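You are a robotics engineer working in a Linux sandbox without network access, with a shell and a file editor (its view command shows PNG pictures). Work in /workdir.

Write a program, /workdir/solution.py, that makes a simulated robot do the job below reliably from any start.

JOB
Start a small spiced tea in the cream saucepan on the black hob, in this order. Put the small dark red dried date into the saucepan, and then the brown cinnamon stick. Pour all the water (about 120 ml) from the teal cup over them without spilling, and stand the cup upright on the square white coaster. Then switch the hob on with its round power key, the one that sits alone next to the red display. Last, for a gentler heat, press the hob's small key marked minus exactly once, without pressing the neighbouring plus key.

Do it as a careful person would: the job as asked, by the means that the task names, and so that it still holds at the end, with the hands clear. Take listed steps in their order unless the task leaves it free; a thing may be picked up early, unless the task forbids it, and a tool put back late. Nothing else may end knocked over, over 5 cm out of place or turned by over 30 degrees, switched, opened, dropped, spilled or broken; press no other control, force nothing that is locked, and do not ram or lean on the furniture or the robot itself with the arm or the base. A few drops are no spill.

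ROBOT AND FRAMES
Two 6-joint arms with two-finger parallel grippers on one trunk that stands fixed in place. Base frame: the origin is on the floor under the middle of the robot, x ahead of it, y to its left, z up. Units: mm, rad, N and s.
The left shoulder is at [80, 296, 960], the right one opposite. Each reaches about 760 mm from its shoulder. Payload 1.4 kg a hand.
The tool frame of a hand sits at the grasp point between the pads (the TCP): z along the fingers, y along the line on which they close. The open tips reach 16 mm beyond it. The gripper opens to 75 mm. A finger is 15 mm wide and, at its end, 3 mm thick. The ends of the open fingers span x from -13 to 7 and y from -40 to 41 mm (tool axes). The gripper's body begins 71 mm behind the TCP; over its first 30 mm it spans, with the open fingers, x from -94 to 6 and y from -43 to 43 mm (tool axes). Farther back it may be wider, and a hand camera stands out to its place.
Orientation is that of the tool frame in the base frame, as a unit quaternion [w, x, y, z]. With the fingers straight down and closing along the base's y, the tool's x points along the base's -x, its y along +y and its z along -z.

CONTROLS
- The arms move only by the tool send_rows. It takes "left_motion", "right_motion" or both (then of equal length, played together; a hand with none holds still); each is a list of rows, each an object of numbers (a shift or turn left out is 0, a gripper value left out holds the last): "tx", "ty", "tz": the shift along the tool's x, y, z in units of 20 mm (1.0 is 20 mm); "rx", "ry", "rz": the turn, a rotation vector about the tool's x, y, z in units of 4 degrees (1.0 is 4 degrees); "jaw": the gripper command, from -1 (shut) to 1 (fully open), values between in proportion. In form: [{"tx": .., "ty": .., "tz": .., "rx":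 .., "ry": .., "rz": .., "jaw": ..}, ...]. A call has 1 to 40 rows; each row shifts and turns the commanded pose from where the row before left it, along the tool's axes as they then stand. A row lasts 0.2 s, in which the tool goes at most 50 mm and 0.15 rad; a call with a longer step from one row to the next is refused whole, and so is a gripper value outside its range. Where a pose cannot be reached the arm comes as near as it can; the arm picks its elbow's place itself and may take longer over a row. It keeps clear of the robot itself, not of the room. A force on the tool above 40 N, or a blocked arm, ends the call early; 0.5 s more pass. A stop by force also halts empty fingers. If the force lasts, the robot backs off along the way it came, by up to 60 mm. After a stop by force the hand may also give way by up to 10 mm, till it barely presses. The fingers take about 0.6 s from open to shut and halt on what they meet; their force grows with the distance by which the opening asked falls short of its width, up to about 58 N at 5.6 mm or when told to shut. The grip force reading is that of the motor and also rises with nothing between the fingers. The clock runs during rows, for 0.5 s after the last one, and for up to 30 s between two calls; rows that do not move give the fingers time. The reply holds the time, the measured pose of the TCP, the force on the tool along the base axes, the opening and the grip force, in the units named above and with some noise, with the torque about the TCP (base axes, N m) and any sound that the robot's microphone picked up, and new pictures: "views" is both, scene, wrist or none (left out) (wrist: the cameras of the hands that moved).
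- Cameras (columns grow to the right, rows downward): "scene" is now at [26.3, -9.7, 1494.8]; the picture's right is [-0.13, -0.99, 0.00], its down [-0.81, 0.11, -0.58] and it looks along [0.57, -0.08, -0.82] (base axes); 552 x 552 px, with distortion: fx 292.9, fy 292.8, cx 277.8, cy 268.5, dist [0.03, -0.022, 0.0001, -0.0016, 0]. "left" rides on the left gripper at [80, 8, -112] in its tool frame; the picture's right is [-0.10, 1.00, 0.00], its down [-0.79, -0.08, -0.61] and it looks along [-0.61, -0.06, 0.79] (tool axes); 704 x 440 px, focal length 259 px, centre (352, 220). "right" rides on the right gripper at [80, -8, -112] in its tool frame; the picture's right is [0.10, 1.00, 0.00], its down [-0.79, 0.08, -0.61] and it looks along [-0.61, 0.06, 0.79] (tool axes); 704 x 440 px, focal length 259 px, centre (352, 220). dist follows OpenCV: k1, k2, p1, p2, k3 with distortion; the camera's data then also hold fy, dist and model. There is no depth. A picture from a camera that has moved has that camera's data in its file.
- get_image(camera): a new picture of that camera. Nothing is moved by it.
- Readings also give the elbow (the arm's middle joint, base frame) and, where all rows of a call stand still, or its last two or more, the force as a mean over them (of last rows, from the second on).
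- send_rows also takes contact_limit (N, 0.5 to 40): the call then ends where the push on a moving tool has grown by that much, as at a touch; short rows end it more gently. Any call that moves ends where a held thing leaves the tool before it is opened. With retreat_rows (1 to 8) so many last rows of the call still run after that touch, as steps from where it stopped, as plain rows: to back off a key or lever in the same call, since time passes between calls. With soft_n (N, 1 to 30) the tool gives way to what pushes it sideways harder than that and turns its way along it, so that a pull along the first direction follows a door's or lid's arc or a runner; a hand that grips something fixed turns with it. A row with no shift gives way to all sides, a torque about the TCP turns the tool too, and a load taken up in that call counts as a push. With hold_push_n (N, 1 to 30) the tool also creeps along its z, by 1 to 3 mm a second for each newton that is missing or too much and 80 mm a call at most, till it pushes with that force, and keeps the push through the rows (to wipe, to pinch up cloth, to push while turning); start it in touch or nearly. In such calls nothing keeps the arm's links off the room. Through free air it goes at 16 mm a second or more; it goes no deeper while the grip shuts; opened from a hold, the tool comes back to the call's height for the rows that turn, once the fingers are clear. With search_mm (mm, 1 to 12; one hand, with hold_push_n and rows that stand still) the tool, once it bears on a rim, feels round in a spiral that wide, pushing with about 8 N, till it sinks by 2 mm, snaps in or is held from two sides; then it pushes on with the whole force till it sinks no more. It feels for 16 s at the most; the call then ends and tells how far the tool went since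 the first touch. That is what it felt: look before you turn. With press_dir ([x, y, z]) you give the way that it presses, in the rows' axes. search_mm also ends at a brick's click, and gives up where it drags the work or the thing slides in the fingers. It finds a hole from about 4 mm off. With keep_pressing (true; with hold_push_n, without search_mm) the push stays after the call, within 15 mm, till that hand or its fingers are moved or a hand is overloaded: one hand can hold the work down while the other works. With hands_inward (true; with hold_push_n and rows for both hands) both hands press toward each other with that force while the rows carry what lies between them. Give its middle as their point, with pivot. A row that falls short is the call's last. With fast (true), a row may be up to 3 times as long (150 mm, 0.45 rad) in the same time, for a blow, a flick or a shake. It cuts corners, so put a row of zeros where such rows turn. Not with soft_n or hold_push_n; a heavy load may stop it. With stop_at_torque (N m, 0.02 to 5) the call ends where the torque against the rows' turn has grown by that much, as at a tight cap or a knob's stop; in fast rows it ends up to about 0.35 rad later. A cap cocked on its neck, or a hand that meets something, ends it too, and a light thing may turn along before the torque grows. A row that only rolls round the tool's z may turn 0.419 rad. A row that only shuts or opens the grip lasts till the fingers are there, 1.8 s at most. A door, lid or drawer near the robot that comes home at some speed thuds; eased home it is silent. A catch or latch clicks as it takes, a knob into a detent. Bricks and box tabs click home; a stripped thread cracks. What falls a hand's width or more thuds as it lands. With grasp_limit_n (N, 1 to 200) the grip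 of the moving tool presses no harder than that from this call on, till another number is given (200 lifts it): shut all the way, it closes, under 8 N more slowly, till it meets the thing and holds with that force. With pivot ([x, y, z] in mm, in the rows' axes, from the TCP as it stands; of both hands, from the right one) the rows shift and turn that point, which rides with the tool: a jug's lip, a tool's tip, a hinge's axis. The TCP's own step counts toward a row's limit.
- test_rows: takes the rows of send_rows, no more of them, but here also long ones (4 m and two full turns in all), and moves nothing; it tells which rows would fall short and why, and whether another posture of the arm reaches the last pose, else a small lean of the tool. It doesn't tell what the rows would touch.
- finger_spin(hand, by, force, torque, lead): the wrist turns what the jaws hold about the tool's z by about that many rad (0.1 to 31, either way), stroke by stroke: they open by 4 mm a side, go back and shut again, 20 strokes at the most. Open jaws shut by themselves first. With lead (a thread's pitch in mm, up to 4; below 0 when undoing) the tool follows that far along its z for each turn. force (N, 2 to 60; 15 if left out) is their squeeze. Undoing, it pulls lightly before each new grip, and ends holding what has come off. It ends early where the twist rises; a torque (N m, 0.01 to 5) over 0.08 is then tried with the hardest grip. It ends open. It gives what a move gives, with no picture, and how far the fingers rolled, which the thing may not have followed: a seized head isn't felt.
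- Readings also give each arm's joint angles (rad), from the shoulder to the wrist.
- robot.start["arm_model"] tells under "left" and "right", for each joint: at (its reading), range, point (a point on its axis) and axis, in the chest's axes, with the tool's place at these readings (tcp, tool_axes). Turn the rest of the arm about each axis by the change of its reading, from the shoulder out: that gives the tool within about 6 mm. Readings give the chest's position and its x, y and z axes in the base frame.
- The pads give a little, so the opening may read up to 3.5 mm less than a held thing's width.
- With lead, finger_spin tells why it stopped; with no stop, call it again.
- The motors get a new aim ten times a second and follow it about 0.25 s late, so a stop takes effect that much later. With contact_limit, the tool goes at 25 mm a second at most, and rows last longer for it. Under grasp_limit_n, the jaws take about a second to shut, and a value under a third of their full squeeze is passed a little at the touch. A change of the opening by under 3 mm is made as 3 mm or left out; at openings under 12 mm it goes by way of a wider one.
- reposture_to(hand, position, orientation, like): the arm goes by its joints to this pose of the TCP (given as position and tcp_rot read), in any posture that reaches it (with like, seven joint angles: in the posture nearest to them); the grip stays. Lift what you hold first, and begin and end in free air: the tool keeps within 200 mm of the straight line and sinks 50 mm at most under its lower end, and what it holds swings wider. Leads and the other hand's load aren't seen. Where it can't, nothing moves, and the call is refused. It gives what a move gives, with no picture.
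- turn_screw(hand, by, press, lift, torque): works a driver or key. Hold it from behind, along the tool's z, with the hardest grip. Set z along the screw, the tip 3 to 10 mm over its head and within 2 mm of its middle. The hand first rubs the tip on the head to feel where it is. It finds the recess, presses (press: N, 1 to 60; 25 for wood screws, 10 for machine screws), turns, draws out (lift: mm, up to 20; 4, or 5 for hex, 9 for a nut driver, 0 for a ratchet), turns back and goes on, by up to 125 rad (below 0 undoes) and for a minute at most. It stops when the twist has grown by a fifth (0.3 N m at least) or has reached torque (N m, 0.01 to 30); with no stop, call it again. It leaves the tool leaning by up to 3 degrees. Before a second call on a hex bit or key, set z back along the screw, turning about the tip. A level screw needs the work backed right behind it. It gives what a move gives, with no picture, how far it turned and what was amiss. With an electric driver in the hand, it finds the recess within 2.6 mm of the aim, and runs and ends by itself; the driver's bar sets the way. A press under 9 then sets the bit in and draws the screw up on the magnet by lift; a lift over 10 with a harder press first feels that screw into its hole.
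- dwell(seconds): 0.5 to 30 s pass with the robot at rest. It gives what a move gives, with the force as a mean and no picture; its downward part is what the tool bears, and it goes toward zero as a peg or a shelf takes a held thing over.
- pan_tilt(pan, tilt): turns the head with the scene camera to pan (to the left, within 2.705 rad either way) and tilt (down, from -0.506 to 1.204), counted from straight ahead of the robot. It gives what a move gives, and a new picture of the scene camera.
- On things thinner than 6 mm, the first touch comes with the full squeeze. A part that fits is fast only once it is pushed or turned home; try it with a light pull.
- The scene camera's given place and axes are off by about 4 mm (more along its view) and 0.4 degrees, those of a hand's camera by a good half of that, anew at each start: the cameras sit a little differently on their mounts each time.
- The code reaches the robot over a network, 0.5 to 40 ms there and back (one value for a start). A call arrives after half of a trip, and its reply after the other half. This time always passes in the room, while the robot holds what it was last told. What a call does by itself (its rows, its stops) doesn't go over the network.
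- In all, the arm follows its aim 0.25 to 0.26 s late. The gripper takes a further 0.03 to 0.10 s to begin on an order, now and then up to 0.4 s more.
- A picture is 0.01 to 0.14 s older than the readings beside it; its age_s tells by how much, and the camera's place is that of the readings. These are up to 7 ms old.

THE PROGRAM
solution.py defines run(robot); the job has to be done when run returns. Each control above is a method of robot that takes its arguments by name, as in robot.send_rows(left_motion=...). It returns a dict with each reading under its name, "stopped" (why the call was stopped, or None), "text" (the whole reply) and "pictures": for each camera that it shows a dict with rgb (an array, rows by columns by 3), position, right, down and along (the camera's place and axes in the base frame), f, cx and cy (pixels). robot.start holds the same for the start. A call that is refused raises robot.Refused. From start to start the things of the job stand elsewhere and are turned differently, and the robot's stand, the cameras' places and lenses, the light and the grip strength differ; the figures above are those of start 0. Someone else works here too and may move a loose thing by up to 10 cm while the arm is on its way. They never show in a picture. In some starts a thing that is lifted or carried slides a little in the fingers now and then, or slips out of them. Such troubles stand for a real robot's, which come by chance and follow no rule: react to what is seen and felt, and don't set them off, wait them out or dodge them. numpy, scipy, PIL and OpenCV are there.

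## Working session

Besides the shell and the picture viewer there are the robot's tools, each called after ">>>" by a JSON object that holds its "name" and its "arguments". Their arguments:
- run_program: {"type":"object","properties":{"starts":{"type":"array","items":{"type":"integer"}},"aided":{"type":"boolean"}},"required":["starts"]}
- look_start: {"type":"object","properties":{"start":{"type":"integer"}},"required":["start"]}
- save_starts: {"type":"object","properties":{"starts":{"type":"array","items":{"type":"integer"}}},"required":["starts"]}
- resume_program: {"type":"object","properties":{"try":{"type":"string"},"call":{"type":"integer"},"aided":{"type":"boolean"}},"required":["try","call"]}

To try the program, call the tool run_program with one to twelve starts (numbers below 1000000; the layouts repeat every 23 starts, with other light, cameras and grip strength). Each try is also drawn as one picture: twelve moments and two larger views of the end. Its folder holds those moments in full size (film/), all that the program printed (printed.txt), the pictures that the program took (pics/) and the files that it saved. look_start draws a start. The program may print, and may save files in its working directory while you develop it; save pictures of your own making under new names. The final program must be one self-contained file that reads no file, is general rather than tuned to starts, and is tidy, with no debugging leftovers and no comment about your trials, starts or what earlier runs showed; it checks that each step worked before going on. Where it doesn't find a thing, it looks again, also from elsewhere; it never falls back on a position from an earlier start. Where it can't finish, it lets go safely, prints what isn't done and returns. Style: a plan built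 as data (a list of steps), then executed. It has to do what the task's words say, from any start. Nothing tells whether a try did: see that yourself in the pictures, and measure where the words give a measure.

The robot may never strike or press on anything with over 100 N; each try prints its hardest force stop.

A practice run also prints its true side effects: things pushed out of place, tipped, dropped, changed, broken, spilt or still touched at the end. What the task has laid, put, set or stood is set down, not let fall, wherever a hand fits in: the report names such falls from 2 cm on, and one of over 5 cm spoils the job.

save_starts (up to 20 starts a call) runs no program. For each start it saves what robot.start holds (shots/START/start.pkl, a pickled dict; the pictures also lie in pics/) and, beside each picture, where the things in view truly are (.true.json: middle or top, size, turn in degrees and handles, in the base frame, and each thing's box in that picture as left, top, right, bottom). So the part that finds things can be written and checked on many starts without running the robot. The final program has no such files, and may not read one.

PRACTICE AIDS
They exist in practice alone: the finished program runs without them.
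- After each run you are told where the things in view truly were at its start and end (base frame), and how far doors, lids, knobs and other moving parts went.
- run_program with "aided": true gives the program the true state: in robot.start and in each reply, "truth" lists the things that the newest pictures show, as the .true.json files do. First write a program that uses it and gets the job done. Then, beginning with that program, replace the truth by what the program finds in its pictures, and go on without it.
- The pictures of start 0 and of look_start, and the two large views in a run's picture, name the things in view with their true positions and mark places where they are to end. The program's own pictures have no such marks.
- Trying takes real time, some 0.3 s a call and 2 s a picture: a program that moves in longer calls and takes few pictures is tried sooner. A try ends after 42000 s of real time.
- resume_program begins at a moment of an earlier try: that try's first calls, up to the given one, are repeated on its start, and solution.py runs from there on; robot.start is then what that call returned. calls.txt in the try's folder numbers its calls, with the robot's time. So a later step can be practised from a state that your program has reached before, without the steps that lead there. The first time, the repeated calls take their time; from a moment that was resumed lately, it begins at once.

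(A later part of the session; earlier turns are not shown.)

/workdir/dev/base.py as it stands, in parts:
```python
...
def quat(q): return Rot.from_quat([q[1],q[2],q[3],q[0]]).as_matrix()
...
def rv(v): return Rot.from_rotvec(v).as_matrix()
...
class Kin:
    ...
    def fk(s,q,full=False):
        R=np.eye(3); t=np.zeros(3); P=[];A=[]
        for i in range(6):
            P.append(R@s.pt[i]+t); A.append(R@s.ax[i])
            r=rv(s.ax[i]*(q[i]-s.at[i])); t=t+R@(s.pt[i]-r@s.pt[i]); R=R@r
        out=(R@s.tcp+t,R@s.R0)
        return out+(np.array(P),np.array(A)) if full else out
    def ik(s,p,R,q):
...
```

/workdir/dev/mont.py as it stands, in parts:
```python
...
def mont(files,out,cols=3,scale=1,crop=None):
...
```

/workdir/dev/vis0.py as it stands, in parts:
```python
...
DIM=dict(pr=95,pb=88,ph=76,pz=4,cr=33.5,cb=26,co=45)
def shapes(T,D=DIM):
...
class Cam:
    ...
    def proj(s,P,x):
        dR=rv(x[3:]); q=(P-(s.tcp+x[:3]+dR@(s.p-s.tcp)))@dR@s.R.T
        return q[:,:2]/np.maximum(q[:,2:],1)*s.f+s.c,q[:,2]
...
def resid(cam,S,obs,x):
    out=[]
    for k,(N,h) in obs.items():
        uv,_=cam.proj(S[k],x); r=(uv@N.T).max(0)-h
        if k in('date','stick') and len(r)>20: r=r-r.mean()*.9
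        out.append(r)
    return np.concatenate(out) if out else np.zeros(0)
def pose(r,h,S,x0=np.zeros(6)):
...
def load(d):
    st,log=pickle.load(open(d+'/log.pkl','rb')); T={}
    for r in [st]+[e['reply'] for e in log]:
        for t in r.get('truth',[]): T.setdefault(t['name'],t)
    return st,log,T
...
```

View /workdir/view/a.png

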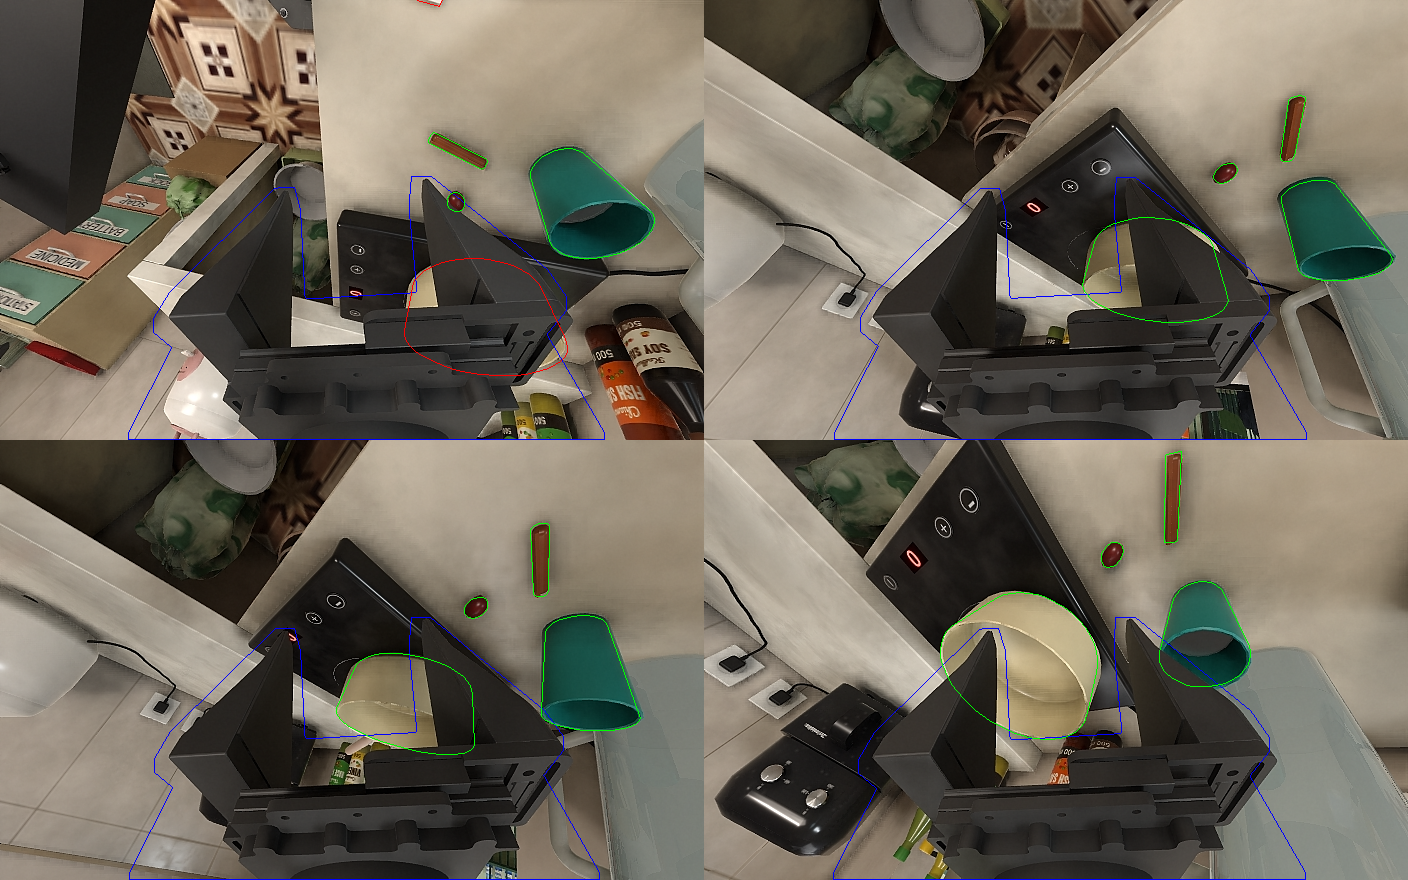

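```bash
cd /workdir; cat > dev/errm.py <<'E'
import sys; sys.path.insert(0,'dev')
from vis0 import *
import vis0
vis0.DIM.update(pr=95,pb=92.8,ph=76.6,pz=10.4,cr=34.7,cb=24.2,co=42.7)
def grav(k,q):
    p,R,P,A=k.fk(q,True); M=[(1,(P[1]+P[2])/2,1.4),(2,(P[2]+P[3])/2,1.0),(3,P[4],.45),(4,P[5],.4),(5,p+R@[-40,0,-100],.7)]
    t=np.zeros(6)
    for j,c,m in M:
        for i in range(j+1): t[i]+=A[i]@np.cross((c-P[i])/1000,[0,0,-9.81*m])
    return t
for d in sys.argv[1:]:
    st,log,T=load(d); S=shapes(T)
    for h in('left','right'):
        k=Kin(st['arm_model'][h],np.array([0,0,960.])); V=[]; qp=None
        for e in log:
            r=e['reply']
            if e['hand']!=h: continue
            q=np.array(r[h+'_joint angles'])[[0,1,3,4,5,6]]
            if h in r['pictures']:
                o=pose(r,h,S)
                if o is not None and len(o[2])>=3 and np.median(abs(resid(o[1],S,o[2],o[0])))<0.9: V.append((q,o[1],o[2],quat(r[h+'_tcp_rot']),grav(k,q),np.sign(q-qp),o[0]))
            qp=q
        free=np.concatenate([resid(v[1],S,v[2],v[6]) for v in V]); print(d,h,len(V),'free cost',np.log1p(free**2).sum().round(0),len(free))
        def X(v,z,mode):
            q,cam,obs,R,g,sg,_=v; dq=z[:6].copy()
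            if 'g' in mode: dq+=z[12:18]*g
            if 's' in mode: dq+=z[18:24]*np.tanh(g/.05)
            if 'b' in mode: dq+=z[24:30]*sg
            a,A=k.fk(q); b,B=k.fk(q+dq); w=Rot.from_matrix(B@A.T@rv(R@z[9:12])).as_rotvec()
            return np.r_[b-a+R@z[6:9]*1000,w]
        for mode in('o','og','os','ob','ogb','oT'):
            sig=np.r_[[.1]*6,[.003 if 'T' not in mode else .02]*3,[.004 if 'T' not in mode else .1]*3,[.02]*6,[.02]*6,[.02]*6]
            f=least_squares(lambda z:np.r_[np.concatenate([resid(v[1],S,v[2],X(v,z,mode)) for v in V]),z/sig],np.zeros(30),loss='soft_l1',x_scale=sig,max_nfev=15)
            z=f.x; dev=np.array([v[6]-X(v,z,mode) for v in V])
            print('  %4s cost %5.0f'%(mode,np.log1p(f.fun[:-30]**2).sum()),'off',np.degrees(z[:6]).round(1),'mount',(z[6:9]*1000).round(1),np.degrees(z[9:12]).round(1),*[(c,np.degrees(z[i:i+6]).round(2)) for c,i in(('g',12),('s',18),('b',24)) if c in mode])
E
python3 dev/errm.py runs/005_start3 runs/005_start1 runs/005_start22 | sed 's/array//g; s/  */ /g'
```

```text
runs/005_start3 left 16 free cost 730.0 1155
 o cost 1083 off [-0.2 -0.7 1.2 -0.1 1.7 8.1] mount [-0.6 -3.7 1.3] [0. 0.3 0. ]
 og cost 1074 off [-0.2 -0.4 2.1 0. 1.7 8.2] mount [-0.4 -3.4 2.2] [0.1 0.2 0. ] ('g', ([-0. , -0.01, -0.26, 0.56, 0.21, -0.27]))
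 os cost 1080 off [-0.2 -0.8 1.2 -0.1 1.7 8.2] mount [-0.6 -3.8 2.2] [0. 0.3 0. ] ('s', ([ 0. , -0.03, 0.05, -0. , 0.05, -0.04]))
 ob cost 966 off [-0.2 -0.3 1.1 -0.4 1.8 8.1] mount [ 0.2 -2.4 -1.2] [0.3 0.2 0. ] ('b', ([-0.16, -0.13, -0.05, 0.05, -0.04, -0.13]))
 ogb cost 962 off [-0.2 0.1 2.3 -0.4 1.8 8.2] mount [ 0.2 -2. -1. ] [0.4 0.2 0. ] ('g', ([-0. , -0.01, -0.3 , 0.56, 0.05, -0.5 ])) ('b', ([-0.15, -0.12, -0.02, 0.1 , -0.04, -0.11]))
 oT cost 1082 off [-0.2 -0.7 1.2 -0.1 1.7 11.2] mount [-0.2 -1.4 1.2] [0. 0.3 3. ]
runs/005_start3 right 7 free cost 385.0 549
 o cost 499 off [-0.3 -0.7 1.2 -0.7 -0.1 -0.3] mount [3.5 1.4 0.4] [-0.2 -0.6 0. ]
 og cost 480 off [-0.2 -0.2 1.1 -0.9 0. -0.3] mount [ 2.4 1.4 -1.9] [-0.1 -0.4 -0. ] ('g', ([ 0. , 0. , -0.03, 0.29, -1.04, 0.57]))
 os cost 467 off [-0.3 0.1 0.9 -1. -0. -0.3] mount [ 2.4 1.6 -4.2] [-0.2 -0.3 0. ] ('s', ([-0. , 0. , 0.04, -0.04, -0.26, 0.8 ]))
 ob cost 451 off [-0.2 -0.3 1.1 -1. -0. -0.3] mount [ 2.2 1.6 -2.9] [-0.1 -0.2 -0. ] ('b', ([-0.16, -0.03, -0.06, -0.03, -0.08, 0.13]))
 ogb cost 443 off [-0.1 -0.3 3. -1.8 0.2 -0.2] mount [ 1.9 1.2 -3.5] [-0.1 -0.1 -0. ] ('g', ([ 0. , 0.02, -0.4 , 1.64, -1.06, 0.72])) ('b', ([-0.12, -0.05, -0.04, 0.23, -0.15, 0.15]))
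 oT cost 499 off [-0.3 -0.7 1.2 -0.7 -0.1 -2.3] mount [3.8 2.7 0.6] [-0.3 -0.7 2. ]
runs/005_start1 left 14 free cost 424.0 980
 o cost 1383 off [-0.6 0.2 -0.1 2.3 -0.7 -8.3] mount [-4.3 1.3 -3.3] [0.2 1.5 0.1]
 og cost 1162 off [-1. 4. 0.4 3.4 -1.1 -8.6] mount [-2.9 1.5 -7.6] [0.1 1.1 0.1] ('g', ([-0. , -0.14, -0.63, 1.08, -3.13, 0.47]))
 os cost 1306 off [-0.8 1.1 -0.7 1.8 -0.9 -8.4] mount [-4.1 0.6 -6.5] [-0. 1.5 0.1] ('s', ([ 0. , 0.04, -0.03, 0.55, -0.31, -0.2 ]))
 ob cost 1003 off [-1. 1.2 -0.9 2.6 -1. -8.6] mount [-1.9 1.3 -4.4] [0.1 0.7 0. ] ('b', ([-0.29, -0.21, -0.11, -0.11, -0.02, -0.05]))
 ogb cost 790 off [-1. 6.1 -4. 3.9 -1.1 -8.6] mount [ -0.1 2.3 -10. ] [0.1 0. 0. ] ('g', ([ 0. , -0.27, 0.06, 0.09, -2.99, 9.65])) ('b', ([-0.33, -0.03, -0.08, -0.03, -0.1 , 0.08]))
 oT cost 1373 off [-0.6 0.2 -0.1 2.3 -0.6 20.5] mount [-1.9 23. -3.5] [-0.2 1.6 28.8]
runs/005_start1 right 10 free cost 339.0 646
 o cost 526 off [-0.2 0.4 -0.4 1.8 1.9 6.1] mount [-0.7 1.3 3.9] [1. 0.7 0. ]
 og cost 466 off [-0.4 0.3 -2.3 2.1 1.6 6.1] mount [-0.3 1.9 6.9] [1.2 0.5 0. ] ('g', ([ 0. , 0.01, 0.22, 0.52, -0.06, -0.08]))
 os cost 484 off [-0.2 1. -0.6 1.4 1.9 6.3] mount [-0.8 1.8 0. ] [1.2 0.7 0. ] ('s', ([ 0. , 0.04, -0.03, 0.06, -0.25, 0.38]))
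 ob cost 449 off [-0.2 0.7 -0.8 2. 2. 6.1] mount [0. 2.3 3.3] [1. 0.5 0. ] ('b', ([-0.08, -0. , -0.04, -0.13, 0.03, 0.1 ]))
 ogb cost 442 off [-0.4 1.2 -3.3 2.6 1.7 6.1] mount [0.4 2.1 6.2] [1. 0.3 0. ] ('g', ([ 0. , -0.04, 0.32, 0.23, 0.39, 0.05])) ('b', ([-0.03, 0.1 , 0.04, -0.08, 0.07, 0.07]))
 oT cost 527 off [-0.2 0.4 -0.4 1.8 1.9 -2.3] mount [-1.1 8.1 4.1] [1.1 0.8 8.5]
runs/005_start22 left 16 free cost 728.0 1193
 o cost 1408 off [-0.5 0.1 0.6 2.5 2.6 4.4] mount [-5.9 -8.4 2. ] [-1.1 1.8 -0. ]
 og cost 1296 off [-0.6 4.3 -0.4 4.1 2.3 4.5] mount [-3.3 -4.4 -1.2] [-0.3 1. -0. ] ('g', ([ 0. , -0.18, -0.45, 0.79, -1.38, 0. ]))
 os cost 1380 off [-0.5 0.2 0.5 2.4 2.5 4. ] mount [-6.5 -8.8 1. ] [-1.1 1.9 -0. ] ('s', ([ 0. , 0.01, 0.02, 0.09, -0.03, -2.82]))
 ob cost 1154 off [-0.7 1. -0.8 3.4 2.3 4.1] mount [-4.4 -5.1 1.4] [-0.4 1.5 0. ] ('b', ([-0.17, -0.32, -0.21, -0.18, -0.06, -0.28]))
 ogb cost 1123 off [-0.7 2.5 -5.5 4. 2.3 4.1] mount [-3.9 -4.7 -2.9] [-0.4 1.4 -0. ] ('g', ([-0. , -0.07, 0.75, -1.33, -1.13, -0.16])) ('b', ([-0.2 , -0.24, -0.18, -0.22, -0.06, -0.3 ]))
 oT cost 1406 off [-0.5 0.1 0.6 2.5 2.6 -0.1] mount [ -6.2 -12.1 2.1] [-1.1 1.9 -4.6]
runs/005_start22 right 10 free cost 444.0 687
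 o cost 837 off [ 0.5 1.1 -1. -1.4 -0.4 2.2] mount [ 2.2 -2.4 -7.2] [-0.7 -0.6 0. ]
 og cost 737 off [ 0.3 -2.8 -2. -2.1 -0.6 2.5] mount [ 1.5 0. -0.7] [-0.5 -0. 0. ] ('g', ([-0. , 0.11, 0.75, -1.47, 3.32, -0.69]))
 os cost 804 off [ 0.4 0.5 -1.6 0.1 -0.4 2.4] mount [ 3.8 -2.5 0.1] [-1. -0.7 0. ] ('s', ([-0. , 0.02, -0.06, -0.39, 0.38, -0.1 ]))
 ob cost 745 off [ 0.7 0.3 0.1 -2.2 -0.2 2.8] mount [ 1.5 -1.2 -7.1] [-0.3 -0.2 -0. ] ('b', ([-0.14, -0.3 , -0.32, 0.09, -0.22, 0.21]))
 ogb cost 692 off [ 0.3 -3.5 -3.5 -2.2 -0.5 2.6] mount [-0.6 2.3 -1.5] [-0.1 0.2 0. ] ('g', ([-0. , 0.15, 1.17, -2.26, 1.92, -0.5 ])) ('b', ([-0.17, -0.02, 0.05, -0.02, -0.28, -0.11]))
 oT cost 835 off [ 0.5 1.1 -1.1 -1.3 -0.4 -1.3] mount [ 2.4 -0. -7.1] [-0.8 -0.7 3.5]
```

```bash
cd /workdir
cat > dev/fric.py <<'E'
import sys; sys.path.insert(0,'dev')
from vis0 import *
for d in sys.argv[1:]:
    st,log,T=load(d)
    for h in('left','right'):
        k=Kin(st['arm_model'][h],np.array([0,0,960.])); qp=None; A=[]
        for e in log:
            if e['hand']!=h: continue
            q=np.array(e['reply'][h+'_joint angles'])[[0,1,3,4,5,6]]; qc,_=k.ik(e['p'],e['R'],q)
            if qp is not None: A.append(np.r_[qc-qp,np.degrees(q-qc)])
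            qp=qc
        A=np.array(A); o=''
        for j in range(6):
            a=A[A[:,j]>0.03,6+j]; b=A[A[:,j]<-0.03,6+j]; o+=' | %5.2f~%.2f %5.2f~%.2f'%(a.mean(),a.std(),b.mean(),b.std())
        print(d[-7:],h[0],o)
E
python3 dev/fric.py runs/005_start3 runs/005_start1 runs/005_start22
cat > dev/feas.py <<'E'
import sys; sys.path.insert(0,'dev')
from base import *
from scipy.optimize import minimize
def fk(q):
    q=np.atleast_2d(q); n=len(q)
    def Ry(a): return Rot.from_rotvec(np.outer(a,[0,1,0])).as_matrix()
    def Rz(a): return Rot.from_rotvec(np.outer(a,[0,0,1])).as_matrix()
    def Rx(a): return Rot.from_rotvec(np.outer(a,[1,0,0])).as_matrix()
    R=Rz(q[:,0]); p=R@[20,0,0]+[0,0,960]
    R=R@Ry(q[:,1]); p=p+R@[0,0,264]
    R=R@Ry(q[:,2]-np.pi/2); p=p+R@[245,0,60]
    R=R@Ry(q[:,3]); p=p+R@[74,0,0]
    R=R@Rz(np.pi/2-q[:,4])@Rx(q[:,5]); p=p+R@[166.3,0,-44]
    return p,R@np.array([[0,0,1],[0,1,0],[-1,0,0.]])
def hullpts(V,step=6):
    from scipy.spatial import ConvexHull
    V=np.array(V,float); out=[]
    for t in ConvexHull(V).simplices:
        a,b,c=V[t]; n=int(max(np.linalg.norm(a-b),np.linalg.norm(a-c),np.linalg.norm(b-c))/step)+1
        out+=[a+(b-a)*i/n+(c-a)*j/n for i in range(n+1) for j in range(n+1-i)]
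    out=np.array(out); _,i=np.unique(np.round(out/step*1.3),axis=0,return_index=True); return np.r_[out[i],V]
def ring(r,z,n=16):
    a=np.arange(n)*2*np.pi/n; return np.c_[r*np.cos(a),r*np.sin(a),np.full(n,z)]
def box(x,y,z): return [[a,b,c] for a in x for b in y for c in z]
def hand(w,cam=True):
    P=[hullpts([[x,s*(w/2+y),z] for x,y,z in[(3,0,16),(3,3,16),(-13,0,16),(-13,3,16),(8,0,-66),(8,23,-56),(8,23,-66),(-95,0,-54),(-95,23,-56),(-95,23,-66)]]) for s in(-1,1)]
    P+=[hullpts(box((-94,6),(-43,43),(-66,-88))),hullpts(np.r_[ring(29,-88),ring(29,-195)]+[-44,0,0])]
    if cam: P+=[hullpts(box((-20,80),(2,14),(-120,-132))),hullpts(np.array(box((-11,11),(-11,11),(-22,0)))@rv([0,-0.657,0]).T+[80,8,-112])]
    return np.concatenate(P)
def sd(P,D):
    r=np.hypot(P[:,0]-D,P[:,1]); z=P[:,2]
    wall=np.hypot(np.maximum(abs(r-93.5)-1.5,0),np.maximum(z-864.6,0))
    return np.minimum(wall,z-np.where(r<93,792,np.where(r<110,788,740)))
if __name__=='__main__':
  rng=np.random.default_rng(0)
  for cam in(True,):
    H=hand(32,cam)
    for D in(608,654,673,700,720):
        res=[]
        for roll in(0,.5,1,1.57,2.0,-1.57,-2.0):
            N=6000; lo=np.array([-.15,1.0,.42,-.2,1.0,roll-.05]); hi=np.array([.15,1.7,1.0,1.1,2.14,roll+.05]); best=None
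            mu=None
            for it in range(7):
                q=rng.uniform(lo,hi,(N*8,6)) if mu is None else np.clip(mu[rng.integers(len(mu),size=400)]+rng.normal(size=(400,6))*.05*.6**it,lo,hi)
                p,R=fk(q); o=p+R@[-5,0,8]; ok=(np.hypot(o[:,0]-D,o[:,1])<72)&(o[:,2]<900)&(o[:,2]>800); q,p,R,o=q[ok][:600],p[ok][:600],R[ok][:600],o[ok][:600]
                c=[]
                for i in range(len(q)):
                    W=H@R[i].T+p[i]; s=sd(W,D).min(); r=np.hypot(W[:,0]-D,W[:,1]); 
                    c.append(o[i,2]-801+20*max(0,5-s))
                i=np.argsort(c)[:12]; mu=q[i]
                if best is None or c[i[0]]<best[0]: best=(c[i[0]],q[i[0]],o[i[0]]-[D,0,0],np.degrees(np.arccos(-R[i[0]][2,2])))
            print(D,roll,'fall %.0f'%best[0],best[1],best[2].round(0),'lean %.0f'%best[3])
E
python3 dev/feas.py
```

```text
_start3 l  | -0.22~0.10  0.17~0.14 | -0.72~0.30  0.91~0.46 |  0.91~0.41  2.19~0.53 | -2.13~0.39 -1.39~0.18 | -0.17~0.18  0.29~0.09 | -0.31~0.11  0.29~0.13
_start3 r  | -0.23~0.11  0.14~0.10 | -0.27~0.28  0.93~0.61 |  0.39~0.39  1.28~0.37 | -1.55~0.23 -0.78~0.29 | -0.24~0.09  0.63~0.13 | -0.59~0.10  0.32~0.09
_start1 l  | -0.19~0.22  0.23~0.08 | -0.36~0.25  0.63~0.31 |  1.12~0.47  1.46~0.34 | -1.82~0.24 -1.31~0.26 | -0.29~0.09  0.59~0.13 | -0.52~0.16  0.05~0.22
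_start1 r  | -0.36~0.15  0.05~0.14 | -0.74~0.36  0.89~0.55 |  0.80~0.69  2.22~0.51 | -2.19~0.28 -1.15~0.19 | -0.36~0.11  0.45~0.16 | -0.27~0.11  0.13~0.17
start22 l  | -0.09~0.12  0.24~0.16 | -0.82~0.19  0.44~0.17 | -0.29~0.24  0.67~0.35 | -0.37~0.23  0.39~0.26 | -0.44~0.10  0.36~0.17 | -0.47~0.17  0.31~0.17
start22 r  | -0.30~0.14  0.10~0.14 | -0.34~0.31  0.76~0.28 |  1.31~0.33  1.90~0.52 | -2.06~0.29 -1.85~0.46 | -0.30~0.10  0.37~0.15 | -0.46~0.11  0.01~0.04
608 0 fall 6 [-0.01  1.27  0.48  1.03  1.59  0.05] [-33.  -5. 807.] lean 21
608 0.5 fall 7 [0.01 1.25 0.56 0.91 1.85 0.54] [-12. -26. 808.] lean 29
608 1 fall 11 [0.11 1.2  0.7  0.73 1.97 0.95] [ 14.  31. 812.] lean 37
608 1.57 fall 10 [0.01 1.28 0.5  1.03 1.57 1.56] [ -3.  43. 811.] lean 19
608 2.0 fall 11 [0.02 1.25 0.57 0.95 1.58 1.98] [ 18.  44. 812.] lean 21
608 -1.57 fall 10 [ 0.    1.22  0.61  0.96  1.58 -1.56] [ -4. -39. 811.] lean 20
608 -2.0 fall 11 [-0.    1.26  0.58  0.94  1.7  -1.96] [ 15. -59. 812.] lean 22
654 0 fall 7 [0.   1.31 0.46 0.78 1.58 0.02] [-22.   0. 808.] lean 34
654 0.5 fall 7 [0.06 1.36 0.46 0.61 2.06 0.49] [  8. -22. 808.] lean 48
654 1 fall 13 [0.07 1.21 0.76 0.43 2.05 0.95] [ 11.  -5. 814.] lean 49
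654 1.57 fall 15 [0.01 1.25 0.76 0.36 1.59 1.55] [ 37.  44. 816.] lean 44
654 2.0 fall 15 [0.01 1.36 0.48 0.64 1.63 1.97] [ 40.  31. 816.] lean 38
654 -1.57 fall 14 [ 0.01  1.34  0.49  0.66  1.61 -1.58] [ 24. -37. 815.] lean 37
654 -2.0 fall 14 [ 0.07  1.41  0.48  0.59  1.86 -2.04] [ 40. -35. 815.] lean 41
673 0 fall 7 [-0.01  1.38  0.44  0.51  1.61  0.04] [ 12. -12. 808.] lean 47
673 0.5 fall 8 [0.08 1.38 0.48 0.48 2.03 0.48] [  9.  -5. 809.] lean 52
673 1 fall 14 [0.08 1.34 0.58 0.4  2.12 0.98] [ 18. -10. 815.] lean 55
673 1.57 fall 16 [-0.03  1.34  0.73  0.08  1.49  1.53] [ 52.  34. 817.] lean 57
673 2.0 fall 16 [0.01 1.42 0.45 0.48 1.65 2.  ] [ 48.  26. 817.] lean 45
673 -1.57 fall 16 [ 0.02  1.38  0.54  0.4   1.66 -1.55] [ 36. -43. 817.] lean 47
673 -2.0 fall 17 [-0.01  1.3   0.75  0.21  1.46 -2.01] [ 48. -23. 818.] lean 50
700 0 fall 7 [-0.    1.34  0.65  0.14  1.57 -0.  ] [ 15.  -2. 808.] lean 58
700 0.5 fall 9 [0.09 1.43 0.49 0.22 2.07 0.45] [ 14.  -7. 810.] lean 62
700 1 fall 16 [0.1  1.45 0.51 0.15 2.14 0.99] [ 30.   9. 817.] lean 65
700 1.57 fall 18 [0.06 1.48 0.43 0.25 1.92 1.58] [ 43.  20. 819.] lean 59
700 2.0 fall 33 [0.01 1.51 0.43 0.15 1.83 1.95] [ 60.  -5. 834.] lean 62
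700 -1.57 fall 19 [ 0.02  1.49  0.42  0.24  1.71 -1.53] [ 36. -46. 820.] lean 57
700 -2.0 fall 31 [-0.01  1.5   0.42  0.2   1.35 -2.04] [ 57.  -0. 832.] lean 59
720 0 fall 16 [-0.07  1.43  0.59 -0.07  1.23 -0.02] [ 17.   7. 817.] lean 69
720 0.5 fall 14 [-0.01  1.38  0.68 -0.07  1.56  0.46] [ 16.  10. 815.] lean 66
720 1 fall 17 [0.04 1.47 0.45 0.15 1.79 0.96] [ 22.  22. 818.] lean 62
720 1.57 fall 41 [-0.02  1.49  0.45  0.08  1.44  1.54] [ 32.  43. 842.] lean 64
720 2.0 fall 54 [-0.02  1.44  0.54  0.09  1.46  2.  ] [ 34.  41. 855.] lean 62
720 -1.57 fall 44 [ 0.01  1.52  0.43  0.02  1.66 -1.52] [ 39. -48. 845.] lean 68
720 -2.0 fall 61 [-0.09  1.35  0.42  0.59  1.09 -1.95] [ -7. -15. 862.] lean 51
```

```bash
cd /workdir
cat > dev/v4.py <<'E'
import sys; sys.path.insert(0,'dev')
from vis0 import *
import vis0
vis0.DIM.update(pr=95,pb=92.8,ph=76.6,pz=10.4,cr=34.7,cb=24.2,co=42.7)
ims=[]
for d,idx in (('runs/005_start22',(1,3)),('runs/005_start3',(4,))):
  st,log,T=load(d); S=shapes(T); L=[e for e in log if e['hand'] in e['reply']['pictures']]
  for i in idx:
    e=L[i]; h=e['hand']; r=e['reply']; x,cam,obs,G,f=pose(r,h,S)
    X,Y=np.meshgrid(np.arange(-160,160,.25),np.arange(-110,-190,-.25)); P=np.c_[X.ravel(),Y.ravel(),np.zeros(X.size)]@rv([0,0,-np.pi/4]).T+[665,-28,789]
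    uv=cam.proj(P,x)[0].astype(np.float32).reshape(*X.shape,2); im=cv2.remap(r['pictures'][h]['rgb'][:,:,::-1],uv,None,cv2.INTER_CUBIC)
    for k in range(-150,151,10): cv2.line(im,((k+160)*4,0),((k+160)*4,16 if k%50 else 40),(0,255,0))
    cv2.line(im,(0,120),(60,120),(0,255,0)); ims.append(im)
mont(ims,'view/a.png',1)
e=[e for e in log if e['hand']=='none'][0]; cv2.imwrite('view/b.png',cv2.resize(e['reply']['pictures']['scene']['rgb'][100:450,30:530,::-1],None,fx=2.4,fy=2.4,interpolation=cv2.INTER_CUBIC))
E
python3 dev/v4.py
```

```text
(no output)
```

View /workdir/view/a.png

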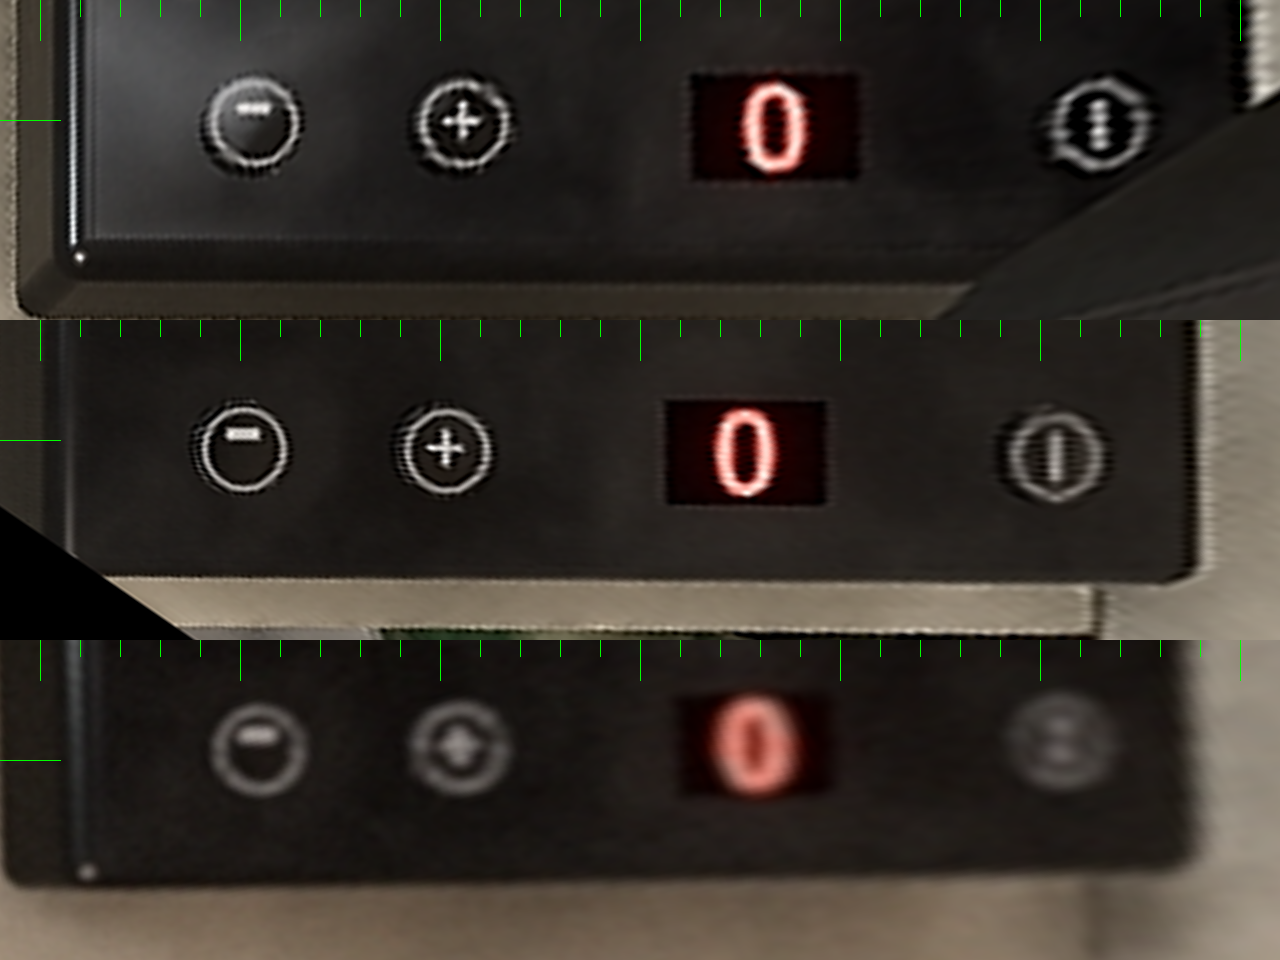

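View /workdir/view/b.png

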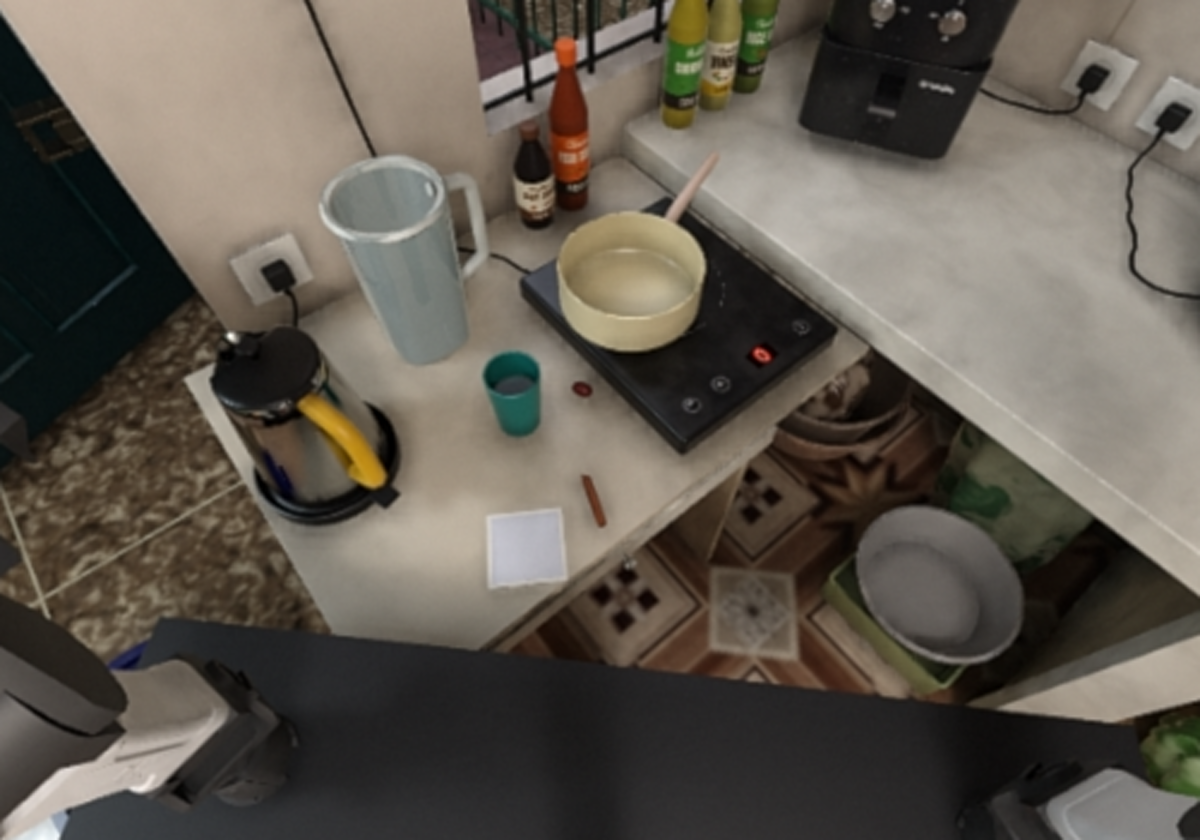

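```bash
cd /workdir; cat > dev/v5.py <<'E'
import sys; sys.path.insert(0,'dev')
from vis0 import *
st,log,T=load('runs/005_start3'); p=[e for e in log if e['hand']=='none'][0]['reply']['pictures']['scene']
R=np.array([p['right'],p['down'],p['along']]); K=np.array([[p['f'],0,p['cx']],[0,p['fy'],p['cy']],[0,0,1]])
def ray(u,v):
    n=cv2.undistortPoints(np.array([[[u/2.4+30+2.2*0,v/2.4+100]]],float),K,np.array(p['dist']))[0,0]; return R.T@np.r_[n,1]
date=ray(582,389); t=np.array(T['dried jujube']['centre'])-p['position']; C=Rot.align_vectors([t/np.linalg.norm(t)],[date/np.linalg.norm(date)])[0].as_matrix()
def bp(u,v,z): d=C@ray(u,v); return p['position']+d*(z-p['position'][2])/d[2]
def hob(P): return rv([0,0,np.pi/4])@(P-[665,-28,0])
print('counter foot',hob(bp(868,345,740)),hob(bp(625,155,740)))
for z in(780,800,820,840): print(z,hob(bp(627,125,z)),hob(bp(1000,415,z)),hob(bp(1190,560,z)))
for z in(880,893,905): print('plat',z,bp(160,620,z),bp(1138,727,z),bp(240,760,z))
print('table',[hob(bp(*u,740)) for u in((186,378),(330,632),(485,648),(868,345),(300,315),(620,157))])
def kf(P): return rv([0,0,np.radians(120)])@(P-[392,385,0])
for n,u,zs in(('htop',(305,403),(920,930,940)),('hmid',(345,425),(900,915,930)),('h3',(368,455),(860,880,900)),('hbot',(372,478),(790,810,830,850)),('lid',(268,368),(945,955,965)),('knob',(235,345),(967,975)),('sw',(388,495),(782,))):
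    print(n,[kf(bp(*u,z)).round(0) for z in zs])
print('jug',bp(385,198,980),bp(325,205,980),bp(445,190,980),bp(430,362,740),bp(468,335,740),bp(400,350,740), np.array([635,298])+29*np.array([-.707,.707]))
E
python3 dev/v5.py | sed 's/array//g; s/  */ /g'
```

```text
counter foot [ 188.57 -201.25 740. ] [193.81 335.97 740. ]
780 [212.78 355.18 780. ] [ 191.79 -385.69 780. ] [ 188.42 -621.66 780. ]
800 [193.4 333.23 800. ] [ 173. -386.86 800. ] [ 169.73 -616.21 800. ]
820 [174.03 311.28 820. ] [ 154.22 -388.03 820. ] [ 151.04 -610.76 820. ]
840 [154.66 289.33 840. ] [ 135.44 -389.2 840. ] [ 132.35 -605.3 840. ]
plat 880 [153.76 414.98 880. ] [ 158.49 -421.82 880. ] [ 54.6 299.99 880. ]
plat 893 [151.03 406.35 893. ] [ 155.66 -412.71 893. ] [ 53.97 293.79 893. ]
plat 905 [148.51 398.37 905. ] [ 153.04 -404.3 905. ] [ 53.39 288.06 905. ]
table [([-578.8, 342.5, 740. ]), ([-581.55, -90. , 740. ]), ([-460.07, -209.71, 740. ]), ([ 188.57, -201.25, 740. ]), ([-409.64, 350.82, 740. ]), ([183.51, 337.26, 740. ])]
htop [([ 47., -0., 920.]), ([ 55., -3., 930.]), ([ 63., -5., 940.])]
hmid [([ 85., 10., 900.]), ([ 96., 7., 915.]), ([107., 3., 930.])]
h3 [([105., 8., 860.]), ([117., 4., 880.]), ([130., -0., 900.])]
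hbot [([ 86., 5., 790.]), ([ 98., 1., 810.]), ([110., -3., 830.]), ([122., -6., 850.])]
lid [([ 5., 0., 945.]), ([ 14., -2., 955.]), ([ 23., -4., 965.])]
knob [([-23., -6., 967.]), ([-15., -8., 975.])]
sw [([112., 2., 782.])]
jug [610.59 314.58 980. ] [591.66 377.7 980. ] [631.49 250.57 980. ] [560.49 302.08 740. ] [613.46 260.03 740. ] [576.5 348.92 740. ] [614.5 318.5]
```

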